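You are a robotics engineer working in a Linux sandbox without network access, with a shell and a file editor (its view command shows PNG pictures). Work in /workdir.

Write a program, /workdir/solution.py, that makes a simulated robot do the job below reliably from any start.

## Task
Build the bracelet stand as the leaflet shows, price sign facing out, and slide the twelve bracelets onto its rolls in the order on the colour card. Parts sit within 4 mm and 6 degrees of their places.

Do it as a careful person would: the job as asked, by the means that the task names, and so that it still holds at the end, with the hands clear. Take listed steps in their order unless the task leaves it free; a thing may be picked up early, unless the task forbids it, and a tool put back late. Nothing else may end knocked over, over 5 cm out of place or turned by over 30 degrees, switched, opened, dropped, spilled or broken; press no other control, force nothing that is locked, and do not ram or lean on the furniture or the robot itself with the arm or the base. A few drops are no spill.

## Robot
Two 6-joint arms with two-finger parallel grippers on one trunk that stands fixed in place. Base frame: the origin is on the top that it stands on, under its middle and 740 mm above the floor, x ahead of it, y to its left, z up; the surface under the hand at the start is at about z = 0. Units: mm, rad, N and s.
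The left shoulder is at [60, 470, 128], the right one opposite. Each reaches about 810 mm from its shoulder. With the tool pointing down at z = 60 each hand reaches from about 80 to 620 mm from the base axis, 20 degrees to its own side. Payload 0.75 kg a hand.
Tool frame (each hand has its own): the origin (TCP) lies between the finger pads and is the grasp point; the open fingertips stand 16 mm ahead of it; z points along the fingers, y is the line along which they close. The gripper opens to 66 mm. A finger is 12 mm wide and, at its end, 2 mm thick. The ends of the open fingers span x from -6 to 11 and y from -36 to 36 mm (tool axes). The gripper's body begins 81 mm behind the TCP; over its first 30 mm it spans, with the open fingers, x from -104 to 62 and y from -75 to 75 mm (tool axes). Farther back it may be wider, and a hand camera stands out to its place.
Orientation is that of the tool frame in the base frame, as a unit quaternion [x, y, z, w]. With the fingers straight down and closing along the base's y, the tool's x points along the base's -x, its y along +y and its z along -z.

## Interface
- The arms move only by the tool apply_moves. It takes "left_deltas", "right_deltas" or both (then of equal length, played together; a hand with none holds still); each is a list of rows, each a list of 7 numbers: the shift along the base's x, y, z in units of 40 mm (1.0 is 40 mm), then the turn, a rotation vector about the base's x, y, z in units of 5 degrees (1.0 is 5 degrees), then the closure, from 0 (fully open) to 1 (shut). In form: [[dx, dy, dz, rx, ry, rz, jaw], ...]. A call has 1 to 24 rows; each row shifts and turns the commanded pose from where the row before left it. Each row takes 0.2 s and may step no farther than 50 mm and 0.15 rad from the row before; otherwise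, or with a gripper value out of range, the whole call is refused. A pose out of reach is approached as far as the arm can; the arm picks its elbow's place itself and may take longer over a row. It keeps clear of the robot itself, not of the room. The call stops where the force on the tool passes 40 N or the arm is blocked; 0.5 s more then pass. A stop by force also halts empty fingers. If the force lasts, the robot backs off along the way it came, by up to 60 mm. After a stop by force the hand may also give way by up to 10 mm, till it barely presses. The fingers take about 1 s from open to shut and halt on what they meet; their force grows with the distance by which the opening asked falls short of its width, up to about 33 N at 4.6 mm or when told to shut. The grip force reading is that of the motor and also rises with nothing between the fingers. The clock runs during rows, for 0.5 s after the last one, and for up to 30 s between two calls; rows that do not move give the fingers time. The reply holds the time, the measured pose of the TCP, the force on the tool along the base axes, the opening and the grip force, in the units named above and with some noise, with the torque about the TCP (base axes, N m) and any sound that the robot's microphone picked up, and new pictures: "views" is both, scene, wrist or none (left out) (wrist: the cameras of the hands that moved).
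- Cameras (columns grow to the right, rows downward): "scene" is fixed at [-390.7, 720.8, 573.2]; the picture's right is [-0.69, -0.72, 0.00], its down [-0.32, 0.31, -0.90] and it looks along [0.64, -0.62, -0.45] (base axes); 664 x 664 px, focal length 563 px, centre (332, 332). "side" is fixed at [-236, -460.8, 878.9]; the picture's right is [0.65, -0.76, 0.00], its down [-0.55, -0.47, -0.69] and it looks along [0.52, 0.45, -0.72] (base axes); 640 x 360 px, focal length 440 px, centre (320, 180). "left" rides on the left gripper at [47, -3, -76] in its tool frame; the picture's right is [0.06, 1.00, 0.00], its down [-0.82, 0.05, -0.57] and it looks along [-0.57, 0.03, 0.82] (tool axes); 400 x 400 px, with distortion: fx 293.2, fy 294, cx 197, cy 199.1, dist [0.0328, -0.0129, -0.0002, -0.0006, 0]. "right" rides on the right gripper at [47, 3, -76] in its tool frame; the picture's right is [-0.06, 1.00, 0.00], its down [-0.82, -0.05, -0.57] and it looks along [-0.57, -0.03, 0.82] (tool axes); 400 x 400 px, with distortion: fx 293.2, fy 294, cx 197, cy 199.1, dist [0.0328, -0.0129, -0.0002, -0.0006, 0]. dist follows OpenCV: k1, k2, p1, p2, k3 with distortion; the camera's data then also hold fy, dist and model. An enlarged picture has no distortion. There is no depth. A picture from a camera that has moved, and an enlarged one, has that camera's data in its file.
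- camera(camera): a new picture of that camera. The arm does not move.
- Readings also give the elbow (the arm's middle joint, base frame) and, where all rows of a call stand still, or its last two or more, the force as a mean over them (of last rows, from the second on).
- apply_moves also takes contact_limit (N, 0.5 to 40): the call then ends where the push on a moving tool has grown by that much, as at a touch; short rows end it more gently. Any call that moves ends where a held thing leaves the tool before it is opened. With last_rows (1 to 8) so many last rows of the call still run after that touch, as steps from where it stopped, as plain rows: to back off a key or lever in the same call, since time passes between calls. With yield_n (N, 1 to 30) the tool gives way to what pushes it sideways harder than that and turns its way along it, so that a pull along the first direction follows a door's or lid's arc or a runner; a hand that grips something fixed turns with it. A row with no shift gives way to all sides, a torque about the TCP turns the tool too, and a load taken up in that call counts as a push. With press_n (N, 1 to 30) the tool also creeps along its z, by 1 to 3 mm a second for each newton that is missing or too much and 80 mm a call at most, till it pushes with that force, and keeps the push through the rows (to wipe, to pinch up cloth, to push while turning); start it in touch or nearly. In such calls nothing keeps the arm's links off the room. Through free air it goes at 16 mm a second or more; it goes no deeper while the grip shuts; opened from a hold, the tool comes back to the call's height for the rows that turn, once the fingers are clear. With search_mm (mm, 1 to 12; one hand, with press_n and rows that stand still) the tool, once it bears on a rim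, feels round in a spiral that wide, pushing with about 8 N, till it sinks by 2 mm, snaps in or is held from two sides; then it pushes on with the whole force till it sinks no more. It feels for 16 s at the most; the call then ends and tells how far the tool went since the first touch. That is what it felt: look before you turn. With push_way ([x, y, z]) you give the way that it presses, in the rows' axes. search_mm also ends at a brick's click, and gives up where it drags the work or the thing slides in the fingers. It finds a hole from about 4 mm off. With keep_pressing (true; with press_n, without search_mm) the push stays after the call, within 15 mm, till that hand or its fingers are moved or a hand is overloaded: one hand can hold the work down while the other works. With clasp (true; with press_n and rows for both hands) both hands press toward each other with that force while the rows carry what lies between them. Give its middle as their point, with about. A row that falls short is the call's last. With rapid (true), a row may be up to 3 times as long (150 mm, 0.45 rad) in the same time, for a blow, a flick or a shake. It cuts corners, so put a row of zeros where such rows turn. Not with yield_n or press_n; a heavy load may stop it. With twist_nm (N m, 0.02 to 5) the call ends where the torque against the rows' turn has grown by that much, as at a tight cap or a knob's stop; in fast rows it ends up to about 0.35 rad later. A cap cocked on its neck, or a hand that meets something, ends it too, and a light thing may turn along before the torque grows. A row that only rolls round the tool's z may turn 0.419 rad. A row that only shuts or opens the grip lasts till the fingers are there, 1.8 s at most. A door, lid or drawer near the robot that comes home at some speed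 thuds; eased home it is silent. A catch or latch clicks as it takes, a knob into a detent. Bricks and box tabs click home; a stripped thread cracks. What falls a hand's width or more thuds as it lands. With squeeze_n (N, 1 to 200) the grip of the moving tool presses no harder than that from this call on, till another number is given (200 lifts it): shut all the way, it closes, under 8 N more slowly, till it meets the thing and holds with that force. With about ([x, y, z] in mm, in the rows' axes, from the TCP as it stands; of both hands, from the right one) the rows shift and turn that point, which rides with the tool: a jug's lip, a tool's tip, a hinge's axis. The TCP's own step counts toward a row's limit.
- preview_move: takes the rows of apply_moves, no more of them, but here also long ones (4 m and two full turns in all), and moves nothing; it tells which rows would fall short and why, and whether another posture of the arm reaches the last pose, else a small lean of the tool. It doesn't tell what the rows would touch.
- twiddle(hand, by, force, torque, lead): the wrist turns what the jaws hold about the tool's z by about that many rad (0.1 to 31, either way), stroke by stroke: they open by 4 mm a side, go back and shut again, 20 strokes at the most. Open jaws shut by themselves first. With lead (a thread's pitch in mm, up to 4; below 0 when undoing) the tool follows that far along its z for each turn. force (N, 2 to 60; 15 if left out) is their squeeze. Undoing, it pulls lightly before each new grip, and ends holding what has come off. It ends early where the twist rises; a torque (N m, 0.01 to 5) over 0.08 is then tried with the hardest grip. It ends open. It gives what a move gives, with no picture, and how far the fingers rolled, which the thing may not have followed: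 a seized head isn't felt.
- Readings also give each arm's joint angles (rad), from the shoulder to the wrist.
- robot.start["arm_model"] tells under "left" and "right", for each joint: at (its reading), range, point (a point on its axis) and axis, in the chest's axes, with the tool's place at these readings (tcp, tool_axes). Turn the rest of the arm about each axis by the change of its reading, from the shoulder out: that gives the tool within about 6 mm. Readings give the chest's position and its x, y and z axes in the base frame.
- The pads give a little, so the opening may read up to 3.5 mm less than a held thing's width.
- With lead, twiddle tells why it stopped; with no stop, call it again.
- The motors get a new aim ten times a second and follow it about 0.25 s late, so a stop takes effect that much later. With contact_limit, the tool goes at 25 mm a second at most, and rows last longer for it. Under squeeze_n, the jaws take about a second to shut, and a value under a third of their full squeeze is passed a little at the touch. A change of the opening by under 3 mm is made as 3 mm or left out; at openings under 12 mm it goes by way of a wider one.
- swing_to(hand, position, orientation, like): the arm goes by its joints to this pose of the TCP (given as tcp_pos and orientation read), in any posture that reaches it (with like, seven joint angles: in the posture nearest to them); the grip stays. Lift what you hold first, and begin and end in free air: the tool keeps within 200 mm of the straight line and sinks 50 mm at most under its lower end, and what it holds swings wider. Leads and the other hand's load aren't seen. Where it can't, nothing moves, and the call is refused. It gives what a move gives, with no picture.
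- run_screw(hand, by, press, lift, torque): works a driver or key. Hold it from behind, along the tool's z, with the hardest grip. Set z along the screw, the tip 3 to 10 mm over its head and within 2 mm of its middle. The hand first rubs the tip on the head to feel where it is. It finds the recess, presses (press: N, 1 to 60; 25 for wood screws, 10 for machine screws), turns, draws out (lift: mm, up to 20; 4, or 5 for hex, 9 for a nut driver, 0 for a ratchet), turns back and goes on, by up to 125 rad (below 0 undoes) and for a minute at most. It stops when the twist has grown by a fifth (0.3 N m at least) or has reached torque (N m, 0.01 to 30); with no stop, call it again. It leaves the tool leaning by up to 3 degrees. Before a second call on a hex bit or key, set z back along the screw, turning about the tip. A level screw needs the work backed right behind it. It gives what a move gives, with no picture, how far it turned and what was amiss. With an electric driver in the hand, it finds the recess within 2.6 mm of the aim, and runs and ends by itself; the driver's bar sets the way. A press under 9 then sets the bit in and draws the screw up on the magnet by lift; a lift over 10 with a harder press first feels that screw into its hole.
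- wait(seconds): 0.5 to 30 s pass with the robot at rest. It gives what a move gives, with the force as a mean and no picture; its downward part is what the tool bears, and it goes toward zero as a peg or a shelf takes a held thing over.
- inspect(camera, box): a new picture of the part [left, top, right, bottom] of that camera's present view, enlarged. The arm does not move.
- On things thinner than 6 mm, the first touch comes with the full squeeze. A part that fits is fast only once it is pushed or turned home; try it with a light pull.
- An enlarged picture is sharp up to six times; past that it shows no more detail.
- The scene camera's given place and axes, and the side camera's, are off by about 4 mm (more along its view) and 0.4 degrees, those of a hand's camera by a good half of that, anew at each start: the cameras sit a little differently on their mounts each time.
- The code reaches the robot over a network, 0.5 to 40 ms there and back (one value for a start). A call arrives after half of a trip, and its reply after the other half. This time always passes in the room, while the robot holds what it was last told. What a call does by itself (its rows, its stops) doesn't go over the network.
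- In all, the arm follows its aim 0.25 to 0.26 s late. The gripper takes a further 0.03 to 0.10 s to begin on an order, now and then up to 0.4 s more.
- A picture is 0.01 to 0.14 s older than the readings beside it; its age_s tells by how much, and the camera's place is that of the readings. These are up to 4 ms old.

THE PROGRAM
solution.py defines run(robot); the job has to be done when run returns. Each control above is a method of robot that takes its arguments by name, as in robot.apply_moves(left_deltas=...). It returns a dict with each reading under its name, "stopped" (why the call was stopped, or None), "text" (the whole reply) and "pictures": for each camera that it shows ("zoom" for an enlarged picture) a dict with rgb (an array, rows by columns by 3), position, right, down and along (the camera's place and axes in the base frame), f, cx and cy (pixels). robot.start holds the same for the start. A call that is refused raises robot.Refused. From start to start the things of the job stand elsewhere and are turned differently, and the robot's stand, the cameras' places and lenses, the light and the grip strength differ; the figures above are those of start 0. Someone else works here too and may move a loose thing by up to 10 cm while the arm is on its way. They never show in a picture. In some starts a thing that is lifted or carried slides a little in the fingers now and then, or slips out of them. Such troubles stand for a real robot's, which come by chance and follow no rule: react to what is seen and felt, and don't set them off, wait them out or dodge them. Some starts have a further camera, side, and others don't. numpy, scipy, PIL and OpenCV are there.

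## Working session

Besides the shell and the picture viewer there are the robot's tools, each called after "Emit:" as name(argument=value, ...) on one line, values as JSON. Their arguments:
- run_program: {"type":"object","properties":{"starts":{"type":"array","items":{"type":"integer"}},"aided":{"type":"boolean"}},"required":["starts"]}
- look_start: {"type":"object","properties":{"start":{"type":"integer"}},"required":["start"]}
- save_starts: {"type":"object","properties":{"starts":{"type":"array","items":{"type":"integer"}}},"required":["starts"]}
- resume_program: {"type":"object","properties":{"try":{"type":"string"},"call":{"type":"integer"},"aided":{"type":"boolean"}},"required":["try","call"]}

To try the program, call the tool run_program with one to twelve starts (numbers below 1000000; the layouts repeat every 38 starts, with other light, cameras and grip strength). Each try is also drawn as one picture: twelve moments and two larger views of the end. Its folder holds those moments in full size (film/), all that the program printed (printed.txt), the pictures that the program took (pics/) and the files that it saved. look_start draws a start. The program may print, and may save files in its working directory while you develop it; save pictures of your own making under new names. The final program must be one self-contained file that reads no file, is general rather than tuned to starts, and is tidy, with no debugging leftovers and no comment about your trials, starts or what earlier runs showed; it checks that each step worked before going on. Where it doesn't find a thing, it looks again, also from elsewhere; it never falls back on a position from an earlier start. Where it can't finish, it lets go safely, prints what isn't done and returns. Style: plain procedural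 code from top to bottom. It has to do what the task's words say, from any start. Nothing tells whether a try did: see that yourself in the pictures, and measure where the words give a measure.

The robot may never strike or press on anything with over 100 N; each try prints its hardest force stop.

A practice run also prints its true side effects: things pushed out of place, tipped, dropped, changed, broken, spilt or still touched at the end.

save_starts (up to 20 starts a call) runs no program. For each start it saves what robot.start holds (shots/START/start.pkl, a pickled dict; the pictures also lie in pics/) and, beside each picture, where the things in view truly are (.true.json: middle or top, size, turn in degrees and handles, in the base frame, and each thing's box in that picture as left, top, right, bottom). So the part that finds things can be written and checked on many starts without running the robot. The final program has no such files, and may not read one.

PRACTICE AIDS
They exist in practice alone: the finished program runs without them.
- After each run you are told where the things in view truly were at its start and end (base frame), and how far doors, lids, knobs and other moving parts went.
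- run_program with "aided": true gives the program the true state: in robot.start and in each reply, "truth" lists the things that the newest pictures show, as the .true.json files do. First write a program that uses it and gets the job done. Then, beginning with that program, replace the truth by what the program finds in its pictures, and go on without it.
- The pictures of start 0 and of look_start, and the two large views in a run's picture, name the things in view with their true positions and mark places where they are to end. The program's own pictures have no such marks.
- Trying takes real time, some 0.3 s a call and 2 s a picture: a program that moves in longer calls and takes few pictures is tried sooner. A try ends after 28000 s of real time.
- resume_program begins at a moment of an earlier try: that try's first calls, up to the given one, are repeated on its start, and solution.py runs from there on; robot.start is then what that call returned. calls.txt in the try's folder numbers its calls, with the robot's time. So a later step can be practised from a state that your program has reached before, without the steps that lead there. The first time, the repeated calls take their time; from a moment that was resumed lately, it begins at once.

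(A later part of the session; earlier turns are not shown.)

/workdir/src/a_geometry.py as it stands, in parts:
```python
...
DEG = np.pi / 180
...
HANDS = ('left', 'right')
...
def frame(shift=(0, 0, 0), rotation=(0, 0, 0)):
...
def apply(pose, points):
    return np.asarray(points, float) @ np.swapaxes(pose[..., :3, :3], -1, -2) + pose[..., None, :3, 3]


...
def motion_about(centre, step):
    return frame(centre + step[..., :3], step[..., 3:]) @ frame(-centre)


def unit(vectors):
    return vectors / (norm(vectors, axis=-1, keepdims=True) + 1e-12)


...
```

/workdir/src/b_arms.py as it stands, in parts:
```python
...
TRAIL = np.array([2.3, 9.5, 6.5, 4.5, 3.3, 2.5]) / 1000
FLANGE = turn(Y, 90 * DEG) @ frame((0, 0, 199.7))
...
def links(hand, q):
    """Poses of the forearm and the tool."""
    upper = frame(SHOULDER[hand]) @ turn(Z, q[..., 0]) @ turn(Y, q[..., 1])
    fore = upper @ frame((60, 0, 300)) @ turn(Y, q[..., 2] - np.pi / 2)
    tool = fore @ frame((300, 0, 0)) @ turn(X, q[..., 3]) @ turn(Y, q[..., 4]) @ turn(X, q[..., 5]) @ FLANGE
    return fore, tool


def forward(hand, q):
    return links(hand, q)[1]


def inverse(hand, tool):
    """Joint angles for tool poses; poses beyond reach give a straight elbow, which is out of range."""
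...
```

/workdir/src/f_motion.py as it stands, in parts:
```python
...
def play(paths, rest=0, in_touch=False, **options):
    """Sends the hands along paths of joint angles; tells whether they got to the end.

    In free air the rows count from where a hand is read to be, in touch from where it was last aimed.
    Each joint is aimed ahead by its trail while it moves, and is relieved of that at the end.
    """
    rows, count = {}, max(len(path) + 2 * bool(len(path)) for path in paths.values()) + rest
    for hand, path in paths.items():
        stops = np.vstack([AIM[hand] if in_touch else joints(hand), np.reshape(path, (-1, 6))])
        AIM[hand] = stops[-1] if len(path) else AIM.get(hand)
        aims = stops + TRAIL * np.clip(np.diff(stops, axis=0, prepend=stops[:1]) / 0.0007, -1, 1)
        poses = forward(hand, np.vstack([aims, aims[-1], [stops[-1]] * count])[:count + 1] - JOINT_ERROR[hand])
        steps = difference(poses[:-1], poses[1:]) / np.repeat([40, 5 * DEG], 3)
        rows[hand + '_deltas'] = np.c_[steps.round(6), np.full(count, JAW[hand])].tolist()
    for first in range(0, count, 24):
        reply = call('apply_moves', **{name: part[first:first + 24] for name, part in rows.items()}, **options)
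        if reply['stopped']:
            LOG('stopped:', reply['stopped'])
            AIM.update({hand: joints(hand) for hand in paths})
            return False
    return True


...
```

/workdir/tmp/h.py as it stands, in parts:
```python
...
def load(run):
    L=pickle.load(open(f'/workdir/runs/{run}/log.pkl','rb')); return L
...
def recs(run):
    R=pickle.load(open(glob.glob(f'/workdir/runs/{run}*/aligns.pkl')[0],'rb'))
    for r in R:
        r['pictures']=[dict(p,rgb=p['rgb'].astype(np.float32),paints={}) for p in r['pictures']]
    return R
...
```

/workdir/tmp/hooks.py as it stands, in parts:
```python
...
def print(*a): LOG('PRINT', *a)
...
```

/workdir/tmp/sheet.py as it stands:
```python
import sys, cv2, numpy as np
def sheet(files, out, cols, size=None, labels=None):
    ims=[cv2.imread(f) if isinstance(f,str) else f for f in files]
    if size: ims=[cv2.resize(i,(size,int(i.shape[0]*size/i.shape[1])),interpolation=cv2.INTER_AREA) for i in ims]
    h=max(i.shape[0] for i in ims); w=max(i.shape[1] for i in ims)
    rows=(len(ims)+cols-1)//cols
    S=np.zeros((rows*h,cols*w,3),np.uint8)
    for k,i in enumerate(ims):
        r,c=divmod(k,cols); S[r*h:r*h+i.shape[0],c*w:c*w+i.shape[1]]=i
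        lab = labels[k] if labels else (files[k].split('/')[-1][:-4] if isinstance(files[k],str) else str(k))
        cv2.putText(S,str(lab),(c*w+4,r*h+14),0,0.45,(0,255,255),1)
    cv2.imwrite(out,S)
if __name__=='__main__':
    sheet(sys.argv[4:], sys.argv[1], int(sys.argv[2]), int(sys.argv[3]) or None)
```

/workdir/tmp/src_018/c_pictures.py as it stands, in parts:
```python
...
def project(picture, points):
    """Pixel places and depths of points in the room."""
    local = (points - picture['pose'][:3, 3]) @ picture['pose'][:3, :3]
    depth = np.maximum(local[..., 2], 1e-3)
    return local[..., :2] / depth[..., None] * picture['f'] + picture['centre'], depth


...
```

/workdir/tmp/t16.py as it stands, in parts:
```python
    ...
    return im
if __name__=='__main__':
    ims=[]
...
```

View /workdir/tmp/s.jpg

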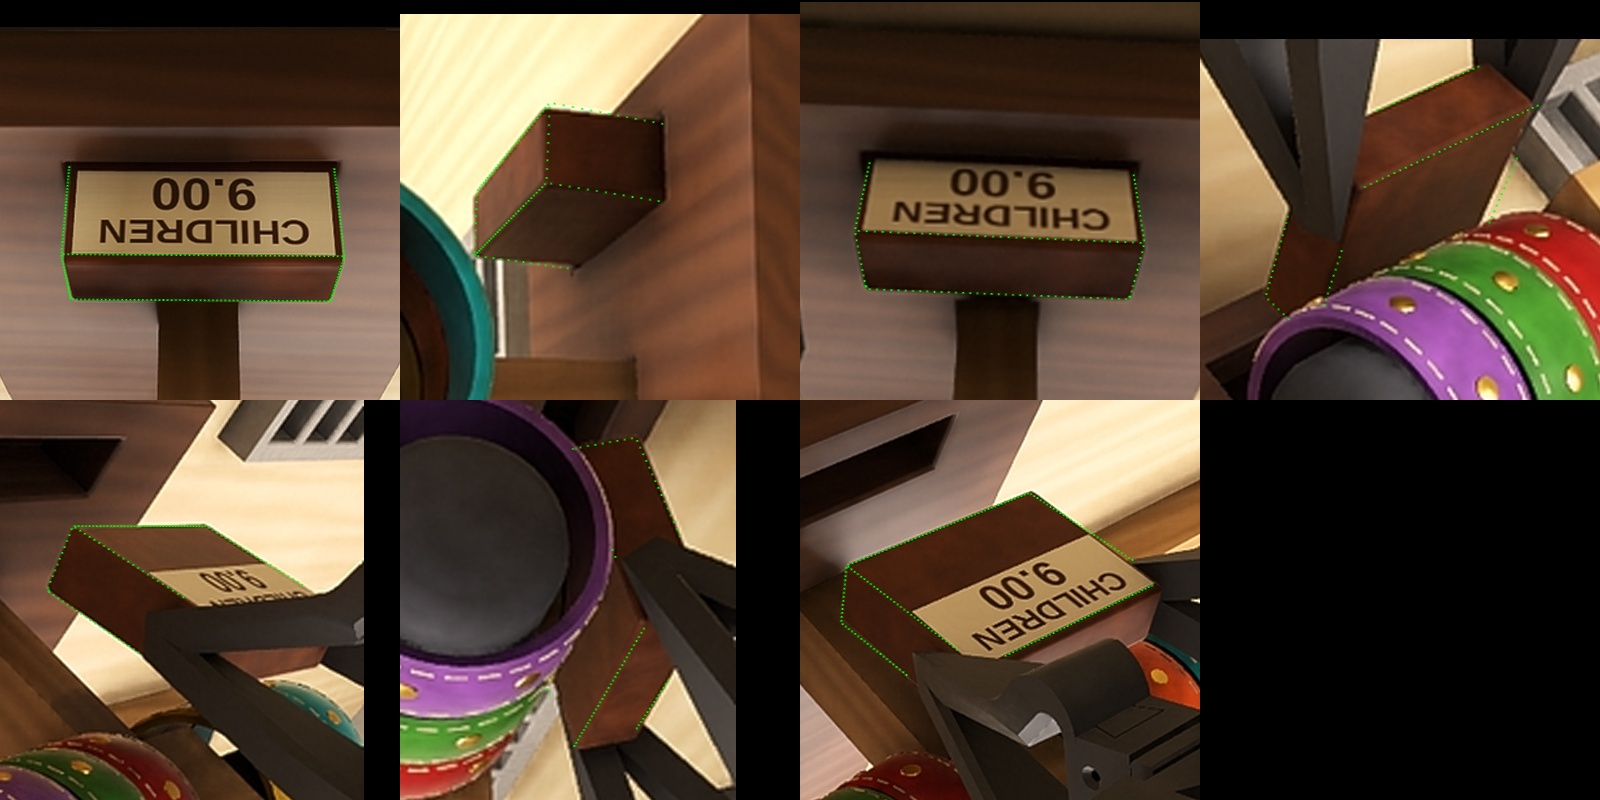

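```bash
cd /workdir/tmp; cat > t18.py <<'E'
from h import *
def track(run):
    M=pickle.load(open(glob.glob(f'/workdir/runs/{run}*/motion.pkl')[0],'rb')); out=[]; cmd={}
    for m in M:
        if m['control']!='apply_moves': continue
        for hd in HANDS:
            if hd+'_deltas' not in m['args']: continue
            P=cmd.get(hd,forward(hd,m['before'][hd])); path=[P]
            for row in np.array(m['args'][hd+'_deltas']):
                P=motion_about(P[:3,3],row[:6]*np.repeat([40,5*DEG],3))@P; path.append(P)
            cmd[hd]=P; out.append(dict(m,hand=hd,cmd=inverse(hd,np.array(path)),q0=m['before'][hd],q1=m['after'][hd]))
    return out
if __name__=='__main__':
    T=[t for t in track(sys.argv[1]) if t['hand']==sys.argv[2]]
    for t in T[int(sys.argv[3]):int(sys.argv[4])]:
        print(t['N'],t['who'][-3:][0][:6].ljust(6),t['who'][-2][:6].ljust(6),len(t['cmd']),'dq',np.int32(1000*(t['q1']-t['q0'])),'e',np.int32(1000*(t['cmd'][-1]-t['q1'])),'q',t['q1'][[1,2,4]].round(1))
E
python3 t18.py 023 left 0 60; cat kin.py | head -5
```

```text
589 view_t follow 15 dq [-366  660 -178 -345 -888 -516] e [  7   0 -19 -13   9  14] q [0.4 1.4 1.1]
591 travel follow 20 dq [  -35   523  -854   203   514 -1630] e [  4 -33  46 -12 -45   4] q [0.9 0.6 1.6]
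593 take   move   5 dq [-35  40  21  63 -29 -52] e [  4 -34  39 -11 -36   3] q [0.9 0.6 1.6]
594 take   settle 7 dq [  0   4  17  -4 -17   0] e [  3 -37  42  -9 -41   3] q [0.9 0.6 1.5]
595 take   move   5 dq [ -2   6  53   6 -57   3] e [  3 -41  33 -13 -33   1] q [0.9 0.7 1.5]
596 take   move   4 dq [ -2  -5  17  -7 -14  -4] e [  5 -38  19 -10 -26   4] q [0.9 0.7 1.5]
597 take   set_ja 5 dq [  0   2 -11   1   7   0] e [  4 -40  30 -11 -34   4] q [0.9 0.7 1.5]
598 leave  move   7 dq [   0   26 -231    0  193  -14] e [  4 -49  77 -10 -61   5] q [1.  0.5 1.7]
599 travel follow 25 dq [-127 -763  670  138  254 2028] e [  0 -20   1   2  10   4] q [0.2 1.1 1.9]
600 travel follow 25 dq [-727  446  -43   42 -346  910] e [ -1   1 -17   9   9  -4] q [0.6 1.1 1.6]
601 put_do move   7 dq [  -3    2   89   10 -129  -18] e [ 0 -9 -6  5  4 -2] q [0.6 1.2 1.5]
602 put_do move   4 dq [  0   0  25  -8 -31   0] e [-1 -9 -5 11  6 -3] q [0.6 1.2 1.4]
603 put_do move   4 dq [ 0  0 11  8  0  0] e [  0  -5 -13   7   0  -5] q [0.6 1.2 1.4]
604 put_do move   4 dq [  0   7  -2  -3 -15  -3] e [  0  -6 -14   8   5  -3] q [0.6 1.2 1.4]
605 put_do move   4 dq [ 0  2 -2  3  3  4] e [  0  -8 -10   4   1  -6] q [0.7 1.2 1.4]
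606 put_do move   4 dq [  0  -1  11  -3 -12  -6] e [  0  -6 -14   5   4  -4] q [0.7 1.2 1.4]
607 put_do move   4 dq [ 0  6 -6  0 -1  0] e [ 0 -8 -9  6  2 -2] q [0.7 1.2 1.4]
608 put_do move   4 dq [ 0 -1  7  1 -8  5] e [ 0 -6 -9  5  4 -6] q [0.7 1.2 1.4]
609 put_do move   4 dq [ 0  0  0  0  0 -8] e [ 0 -3 -5  4  2 -2] q [0.7 1.2 1.4]
610 let_go set_ja 5 dq [ 0 -2  2  0  0  2] e [ 0 -1 -8  4  2 -5] q [0.7 1.2 1.4]
611 leave  move   9 dq [ -12   -1 -169   -8  185    8] e [  0 -15 -11   9   5  -3] q [0.7 1.1 1.6]
612 view_t follow 7 dq [ -74 -108   -3  198  139  168] e [ -1 -26  -4   9   1   0] q [0.5 1.1 1.7]
614 view_t follow 14 dq [ 419 -558  942 -700 -849  172] e [ 1 -6 -5  3  1 -4] q [-0.   2.   0.9]
616 travel follow 6 dq [-115  304 -322   32  117   56] e [ -1   3 -23   5   5  -9] q [0.3 1.7 1. ]
618 take   move   5 dq [-21  73 -19 -16 -53  14] e [ -1  -1 -15  15   4 -14] q [0.4 1.7 0.9]
619 take   settle 7 dq [ -9  17   7   9 -23  -7] e [  0  -3 -13  11   2  -8] q [0.4 1.7 0.9]
620 take   move   5 dq [ -7  29   4 -11 -33  11] e [  0  -4 -13  10   1  -9] q [0.4 1.7 0.9]
621 take   move   4 dq [ -1  11   0  -6 -12   5] e [ -2  -6 -12  13   2 -14] q [0.4 1.7 0.9]
622 take   set_ja 5 dq [ 0  0  0  4 -1 -4] e [ -2  -5 -12   9   3  -9] q [0.4 1.7 0.9]
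623 leave  move   7 dq [  0 -54 -58  30 114 -54] e [ -1 -12 -19  11   9  -9] q [0.4 1.6 1. ]
624 travel follow 25 dq [ -109   -81    14   808   217 -2019] e [  0 -22  -3  -1   0   0] q [0.3 1.6 1.2]
625 travel follow 11 dq [ -32   -5  136  222  -77 -587] e [  6 -15  -7  -9  -2   4] q [0.3 1.8 1.1]
634 set_pe move   7 dq [  -5    0   85   71  -98 -105] e [  6 -15  -4  -9  -9   6] q [0.3 1.8 1. ]
635 set_pe settle 7 dq [  0   8   6   7 -21 -17] e [  7 -11  -2  -9  -9   7] q [0.3 1.8 1. ]
636 set_pe settle 7 dq [ 0  3  4  1  2 -2] e [  8 -10  -5 -11 -10  11] q [0.3 1.8 1. ]
637 set_pe move   7 dq [  0   7  13  18 -19 -16] e [  8  -1  -7 -17 -10   5] q [0.3 1.9 1. ]
638 set_pe move   8 dq [ -8  21 -25 -14  17  -9] e [ -5  -8  -2  -7 -10   2] q [0.3 1.8 1. ]
639 set_pe move   16 dq [ 107  -15  -31 -249  -67  243] e [  0 -11  -6 -17  -3   6] q [0.3 1.8 0.9]
640 set_pe move   7 dq [ 28  -1  -3 -67 -17  63] e [  9  -8  -5 -16  -3  12] q [0.3 1.8 0.9]
641 lower  move   4 dq [ 2  2  4 -1 -9  0] e [  9  -7  -8 -14   1  13] q [0.3 1.8 0.9]
642 lower  move   5 dq [-1 10  0  8 -3 -9] e [ 10  -8  -4 -16  -3  14] q [0.3 1.8 0.9]
643 let_go set_ja 5 dq [0 0 0 0 0 0] e [ 10  -8  -4 -16  -3  14] q [0.3 1.8 0.9]
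644 leave  move   8 dq [-51 -98 -43 -39 159  27] e [  9 -17  -8 -13  -3  10] q [0.2 1.8 1.1]
645 view_t follow 6 dq [-178  -44  101  230    4 -242] e [  4 -17   1  -3  -5   6] q [0.2 1.9 1.1]
647 view_t follow 25 dq [  933    90  -475 -1342   822  1378] e [ -1   4 -11 -10   8   7] q [0.3 1.4 1.9]
648 view_t follow 19 dq [ 340  319  290 -295 -121  936] e [ -4   2 -23   3  11  -2] q [0.6 1.7 1.8]
650 travel follow 20 dq [  87 -887  -18  999  165 -687] e [ 0 -2 -3  0 -3 -2] q [-0.3  1.7  1.9]
651 travel follow 22 dq [-1210   505   133   468  -883 -1432] e [  6  -5 -10 -11  -5   9] q [0.2 1.8 1. ]
653 take   move   5 dq [ 49  57   4 -18 -78  17] e [  3  -8  -9 -10  -7   6] q [0.3 1.8 1. ]
654 take   settle 7 dq [  4  11   5   7 -30  -6] e [ 5 -4 -7 -8 -5  5] q [0.3 1.8 0.9]
655 take   settle 7 dq [ 0  6  0  4  3 -2] e [  7  -6  -6 -10  -6   6] q [0.3 1.8 0.9]
656 take   move   5 dq [ 14  26  14   7 -39 -13] e [  8  -5 -11  -9  -5  13] q [0.3 1.8 0.9]
657 take   move   4 dq [ 2 12 -5 10 -7  3] e [ 10  -6  -9 -15 -10  13] q [0.3 1.8 0.9]
658 take   set_ja 5 dq [ 0  0  0 -2 -1  1] e [  9  -6  -9 -13  -8  12] q [0.3 1.8 0.9]
659 leave  move   8 dq [  1 -64 -80 -51 136  91] e [  7 -15 -10  -8  -4   2] q [0.2 1.7 1. ]
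660 travel follow 6 dq [-108    5   54  255   31 -247] e [ 7 -8 -6 -9 -8 10] q [0.2 1.8 1.1]
667 set_pe move   6 dq [-15  31  31  64 -29 -88] e [ 7 -7 -7 -8 -7  5] q [0.3 1.8 1. ]
668 set_pe settle 7 dq [  0  16   9  14 -13 -30] e [  6  -9  -7 -12  -9  11] q [0.3 1.8 1. ]
669 set_pe move   7 dq [  0   5  15  12 -20 -16] e [  6   0 -11 -12  -8   5] q [0.3 1.8 1. ]
670 set_pe move   8 dq [ -9  15 -23  -4  24 -13] e [ -7   0  -8 -14 -15   6] q [0.3 1.8 1. ]
SIGN={'left':np.array([-1,1,1,-1,1,-1.]),'right':np.ones(6)}
SH={'left':np.array([60,470,128.]),'right':np.array([60,-470,128.])}
LO=np.array([-3.05,-1.81,.035,-3.05,-1.83,-3.05]); HI=np.array([3.05,1.22,3.1,3.05,2.199,3.05])
CT=np.array([[0,0,1],[0,1,0],[-1,0,0.]]); HAND=199.7
def rx(a): c,s=np.cos(a),np.sin(a); return np.array([[1,0,0],[0,c,-s],[0,s,c]])
```

```bash
cd /workdir/tmp; cat > t19.py <<'E'
from t18 import *
def grav(hand,q):
    """joint torques (per unit) of masses at the elbow, the wrist and 100 mm along tool x, z"""
    def heights(q):
        fore,tool=links(hand,q); wrist=tool@inv(FLANGE)
        return np.stack([fore[...,2,3]/300,wrist[...,2,3]/300,tool[...,2,0],tool[...,2,2]],-1)
    h0=heights(q); return np.stack([(heights(q+1e-4*np.eye(6)[j])-h0)/1e-4 for j in range(6)],-2)
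def prep(T):
    for t in T: t['P']=forward(t['hand'],t['cmd'])
    return T
def fit(T,hand,verbose=True):
    K=max(len(t['cmd']) for t in T)
    P=np.array([np.concatenate([t['P'],[t['P'][-1]]*(K-len(t['P']))]) if len(t['P'])<K else t['P'] for t in T]); Q0=np.array([t['q0'] for t in T]); Q1=np.array([t['q1'] for t in T])
    G=grav(hand,inverse(hand,P))
    def model(v):
        off=v[:6]; m=np.r_[v[6],1,v[7:9]]; comp=v[9:15]; f0=v[15:21]; f1=v[21:27]
        PP=P.copy(); PP[...,:3,3]+=off[:3]; PP[...,:3,:3]=P[...,:3,:3]@frame(rotation=off[3:]/1000)[:3,:3]
        U=inverse(hand,PP); tau=G@m; c=U-comp*tau/1000; f=(f0+f1*np.abs(tau))/1000; q=Q0.copy()
        for k in range(1,K): q=np.clip(q,c[:,k]-f[:,k],c[:,k]+f[:,k])
        return q,c[:,-1],f[:,-1],tau[:,-1]
    v0=np.r_[np.zeros(6),.5,0,.2,np.zeros(6),TRAIL*1000,np.zeros(6)]
    r=least_squares(lambda v:np.r_[((model(v)[0]-Q1)*1000).ravel(),.02*(v-v0)],v0,loss='soft_l1',max_nfev=40)
    v=r.x; q,c,f,tau=model(v)
    print(hand,len(T),'off',v[:6],'m',v[6:9],'\n comp',v[9:15],'\n f0',v[15:21],'\n f1',v[21:27],'\n rms',np.sqrt((((q-Q1)*1000)**2).mean(0)),'med',np.median(abs(q-Q1)*1000,0))
    return v,q,c,f,tau,Q0,Q1
if __name__=='__main__':
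    A=track(sys.argv[1])
    for hand in HANDS:
        T=prep([t for t in A if t['hand']==hand and 'set_peg' not in t['who'] and t['q1'][2]>.7 and t['who'][-1]=='play' and np.abs(t['cmd'][-1]-t['cmd'][-2]).max()<.03]); v,q,c,f,tau,Q0,Q1=fit(T,hand)
        if hand=='left':
            for t,a,b,ff,x in list(zip(T,q,c,f,Q1))[10:45]: print(t['N'],t['who'][-2][:6].ljust(6),'dq',np.int32(1000*(t['q1']-t['q0'])),'c-q',np.int32(np.round(1000*(b-x))),'err',np.int32(np.round(1000*(x-a))))
E
python3 t19.py 023
```

```text
left 153 off [ -0.16   0.26   2.04   1.78 -11.4    1.52] m [ 0.24 -0.11  0.66] 
 comp [ 0.   10.3   8.42  4.65 -5.87 -1.73] 
 f0 [ 2.62 -0.7   7.82  3.59  5.02  3.22] 
 f1 [  0.     9.07   1.4    2.49  -7.76 -10.98] 
 rms [2.3  3.41 4.36 2.9  4.87 3.89] med [1.34 1.88 2.64 1.75 2.74 2.45]
608 move   dq [ 0 -1  7  1 -8  5] c-q [ 3  4  7 -3 -2  0] err [-1 -1 -5  2  0  1]
609 move   dq [ 0  0  0  0  0 -8] c-q [ 4  7 10 -4 -5  4] err [-3  0 -8  5  3 -5]
610 set_ja dq [ 0 -2  2  0  0  2] c-q [ 4  9  8 -4 -4  1] err [-1 -2  2  0 -1  2]
611 move   dq [ -12   -1 -169   -8  185    8] c-q [ 3 -5  5  2 -1  1] err [-3 -2 -7 -2  3  0]
612 follow dq [ -74 -108   -3  198  139  168] c-q [  2 -14   5  -1   0   4] err [-2  8 -4  0  2 -4]
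614 follow dq [ 419 -558  942 -700 -849  172] c-q [  6   2   8 -10   0  11] err [ -6  -5  -5  10   0 -10]
616 follow dq [-115  304 -322   32  117   56] c-q [ 3 16 -9 -7  4  3] err [ -3 -10   6   6  -3  -3]
618 move   dq [-21  73 -19 -16 -53  14] c-q [ 2 11 -2  3  2  0] err [-3 -5 -1 -2 -3  1]
619 settle dq [ -9  17   7   9 -23  -7] c-q [ 5  9  1 -2  1  6] err [-5 -3  2  3 -2 -5]
620 move   dq [ -7  29   4 -11 -33  11] c-q [ 4  8  1 -3  0  5] err [-4 -2  2  3  0 -4]
621 move   dq [ -1  11   0  -6 -12   5] c-q [2 7 2 0 0 0] err [-2  0 -1  1 -1  0]
622 set_ja dq [ 0  0  0  4 -1 -4] c-q [ 2  7  2 -4  2  5] err [ 0  0  0  4 -2 -5]
623 move   dq [  0 -54 -58  30 114 -54] c-q [ 2  1 -5 -1  6  3] err [-1 -8  3  1 -6 -4]
644 move   dq [-51 -98 -43 -39 159  27] c-q [ 5 -7  5 -2 -5  2] err [-5  3 -7  2  6 -1]
645 follow dq [-178  -44  101  230    4 -242] c-q [ 0 -7 13  8 -4 -1] err [  0   4 -10  -8   5   0]
648 follow dq [ 340  319  290 -295 -121  936] c-q [-1  8 -9 -1  9 -1] err [ 2 -5 11  1 -7  1]
650 follow dq [  87 -887  -18  999  165 -687] c-q [ 2  0  2 -2 -6  1] err [ -2   2 -11   1   8  -2]
651 follow dq [-1210   505   133   468  -883 -1432] c-q [ 2  5  3  0 -6  1] err [-2 -1  0  0  5 -2]
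653 move   dq [ 49  57   4 -18 -78  17] c-q [-1  2  4  2 -8 -3] err [ 1  3 -2 -1  7  4]
654 settle dq [  4  11   5   7 -30  -6] c-q [ 1  6  6  4 -7 -5] err [-1 -1 -3 -4  5  4]
655 settle dq [ 0  6  0  4  3 -2] c-q [ 3  4  7  2 -7 -4] err [-3  1 -4 -2  6  3]
656 move   dq [ 14  26  14   7 -39 -13] c-q [ 4  5  2  3 -7  2] err [-3  0  1 -3  6 -3]
657 move   dq [ 2 12 -5 10 -7  3] c-q [  6   4   4  -3 -12   2] err [-6  1 -5  3 11 -2]
658 set_ja dq [ 0  0  0 -2 -1  1] c-q [  5   4   4   0 -11   1] err [-3  0  0 -2  6  1]
659 move   dq [  1 -64 -80 -51 136  91] c-q [ 3 -5  3  3 -7 -6] err [-1  0 -6 -2  8  7]
673 <lambd dq [ 0  0  0  0 -3  0] c-q [  3  27  10 -12 -15  -7] err [  0 -13  -1   8  11   4]
674 move   dq [-120    1   28  255  101 -226] c-q [-3 -2  1  4  7 -5] err [ 3  1  1 -4 -6  4]
691 <lambd dq [0 0 0 0 0 2] c-q [  0  23  12 -10 -10  -5] err [ 0 -9 -3  6  6  2]
692 move   dq [-126   -5   25  255  113 -227] c-q [ 2 -4  6  2 -7  0] err [-3  0 -3 -2  8 -1]
711 <lambd dq [ 0  0  1  0 -5  3] c-q [  1  27   9  -9  -6 -14] err [  1 -13   0   5   1  11]
712 move   dq [-130   -3   20  268  121 -253] c-q [ 2 -5  5  0  0  2] err [-2  1 -2  0  1 -2]
716 follow dq [ 0 -1  7 -1 -8  4] c-q [ 1  0  5  3 -5  0] err [-1 -1 -4 -2  5  1]
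717 move   dq [   1   -6  115   -5 -140   50] c-q [ 1 -3 -5  5 -1 -2] err [ 1 -3  8 -5  0  3]
718 move   dq [ -1   0   1   6 -21   2] c-q [ 1  7 -5 -1  1  1] err [-1 -1  2  1 -2 -1]
719 move   dq [ 0 14  0 -6 -4  7] c-q [ 1  6 -1  0  1  0] err [ 0 -1  0  1 -1  1]
right 50 off [  0.58  -1.2   16.15 -19.93  14.5  -21.37] m [ 1.02 -0.26  0.56] 
 comp [ 0.    7.65  5.05 13.41  8.24 35.76] 
 f0 [ 1.89  6.2  33.72  4.44  5.16  4.15] 
 f1 [ -0.     3.26 -21.52  -2.01  -5.8   -4.55] 
 rms [3.16 3.02 4.13 5.56 2.85 6.97] med [1.6  1.41 2.35 1.24 1.1  2.92]
```

```bash
cd /workdir/tmp; cat > t20.py <<'E'
from h import *
R=[r for r in recs('023') if r['things'][0]['kind']=='sign' and r['res'][1]>.93]
ims=[]
for r in R:
    P=r['res'][0]@r['things'][0]['pose']
    for p in r['pictures']:
        c=unit(p['pose'][:3,3]-P[:3,3])@P[:3,:3]@-Y
        if c>.55 and p['f']/norm(p['pose'][:3,3]-P[:3,3])>1.7:
            g=np.stack(np.meshgrid(np.arange(-34,34,.2),-8,np.arange(26,-26,-.2),indexing='ij'),-1)[:,0].transpose(1,0,2)
            ims.append(cv2.remap(p['rgb'],project(p,apply(P,g))[0].astype(np.float32),None,cv2.INTER_LINEAR)[...,::-1])
print(len(ims)); m=np.median(ims,0); cv2.imwrite('s.jpg',np.hstack(ims[:3]+[m]))
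g=m[...,1]; col=g[:,45:60].mean(1); d=np.abs(np.diff(col)); print([round(26-.2*(k+.5),1) for k in range(1,len(d)-1) if d[k]>3 and d[k]>=d[k-1] and d[k]>d[k+1]])
row=g[95:115].mean(0); d=np.abs(np.diff(row)); print([round(-34+.2*(k+.5),1) for k in range(1,len(d)-1) if d[k]>4 and d[k]>=d[k-1] and d[k]>d[k+1]])
E
python3 t20.py; awk -F'[][]' '$2>=887 && $2<=897' ../runs/023_start13/out.txt | cut -c1-130
```

```text
8
[22.1, 20.5, 17.7, 13.7, -1.3, -1.9, -2.3, -2.9]
[-30.1, -28.7, -11.7, -9.9, -7.7, -5.7, -1.3, 0.3, 2.7, 4.5, 5.5, 7.1, 9.5, 11.1, 28.7, 29.9]
[887] == sign 5
[891]    camera [ 2.13  1.13  2.42  0.15 -0.33 -0.17] share 0.86 doubt 0.44
[894]    camera [-1.26  0.75  0.58  0.07 -0.31 -0.15] share 0.98 doubt 0.43
[894]    refit sign [-2.23  0.3   0.94 -0.17  4.5  -0.64] share 0.83 paint 0.56 doubt 0.19
[896]    orient [-0.15 -0.35 -0.35 -0.1 ]
[896]    view 43 measure
[896]    view 44 measure
[896] PRINT Trying again: the sign is the wrong way round[ WARN:0@0.503] global loadsave.cpp:1063 imwrite_ Unsupported depth image for selected encoder is fallbacked to CV_8U.
```

View /workdir/tmp/s.jpg

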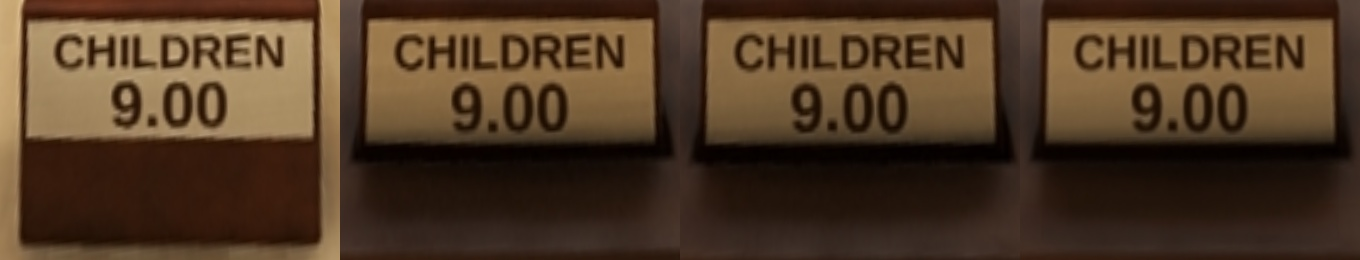

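```bash
cd /workdir; ls; wc -l src/*.py
```

```text
pics
runs
shots
solution.py
src
start0
tmp
  203 src/a_geometry.py
   99 src/b_arms.py
  209 src/c_pictures.py
  133 src/d_find.py
   61 src/e_calib.py
  219 src/f_motion.py
   78 src/g_survey.py
   87 src/h_grasp.py
  177 src/i_watch.py
  148 src/j_handle.py
  251 src/k_build.py
  134 src/l_room.py
   64 src/m_main.py
 1863 total
```

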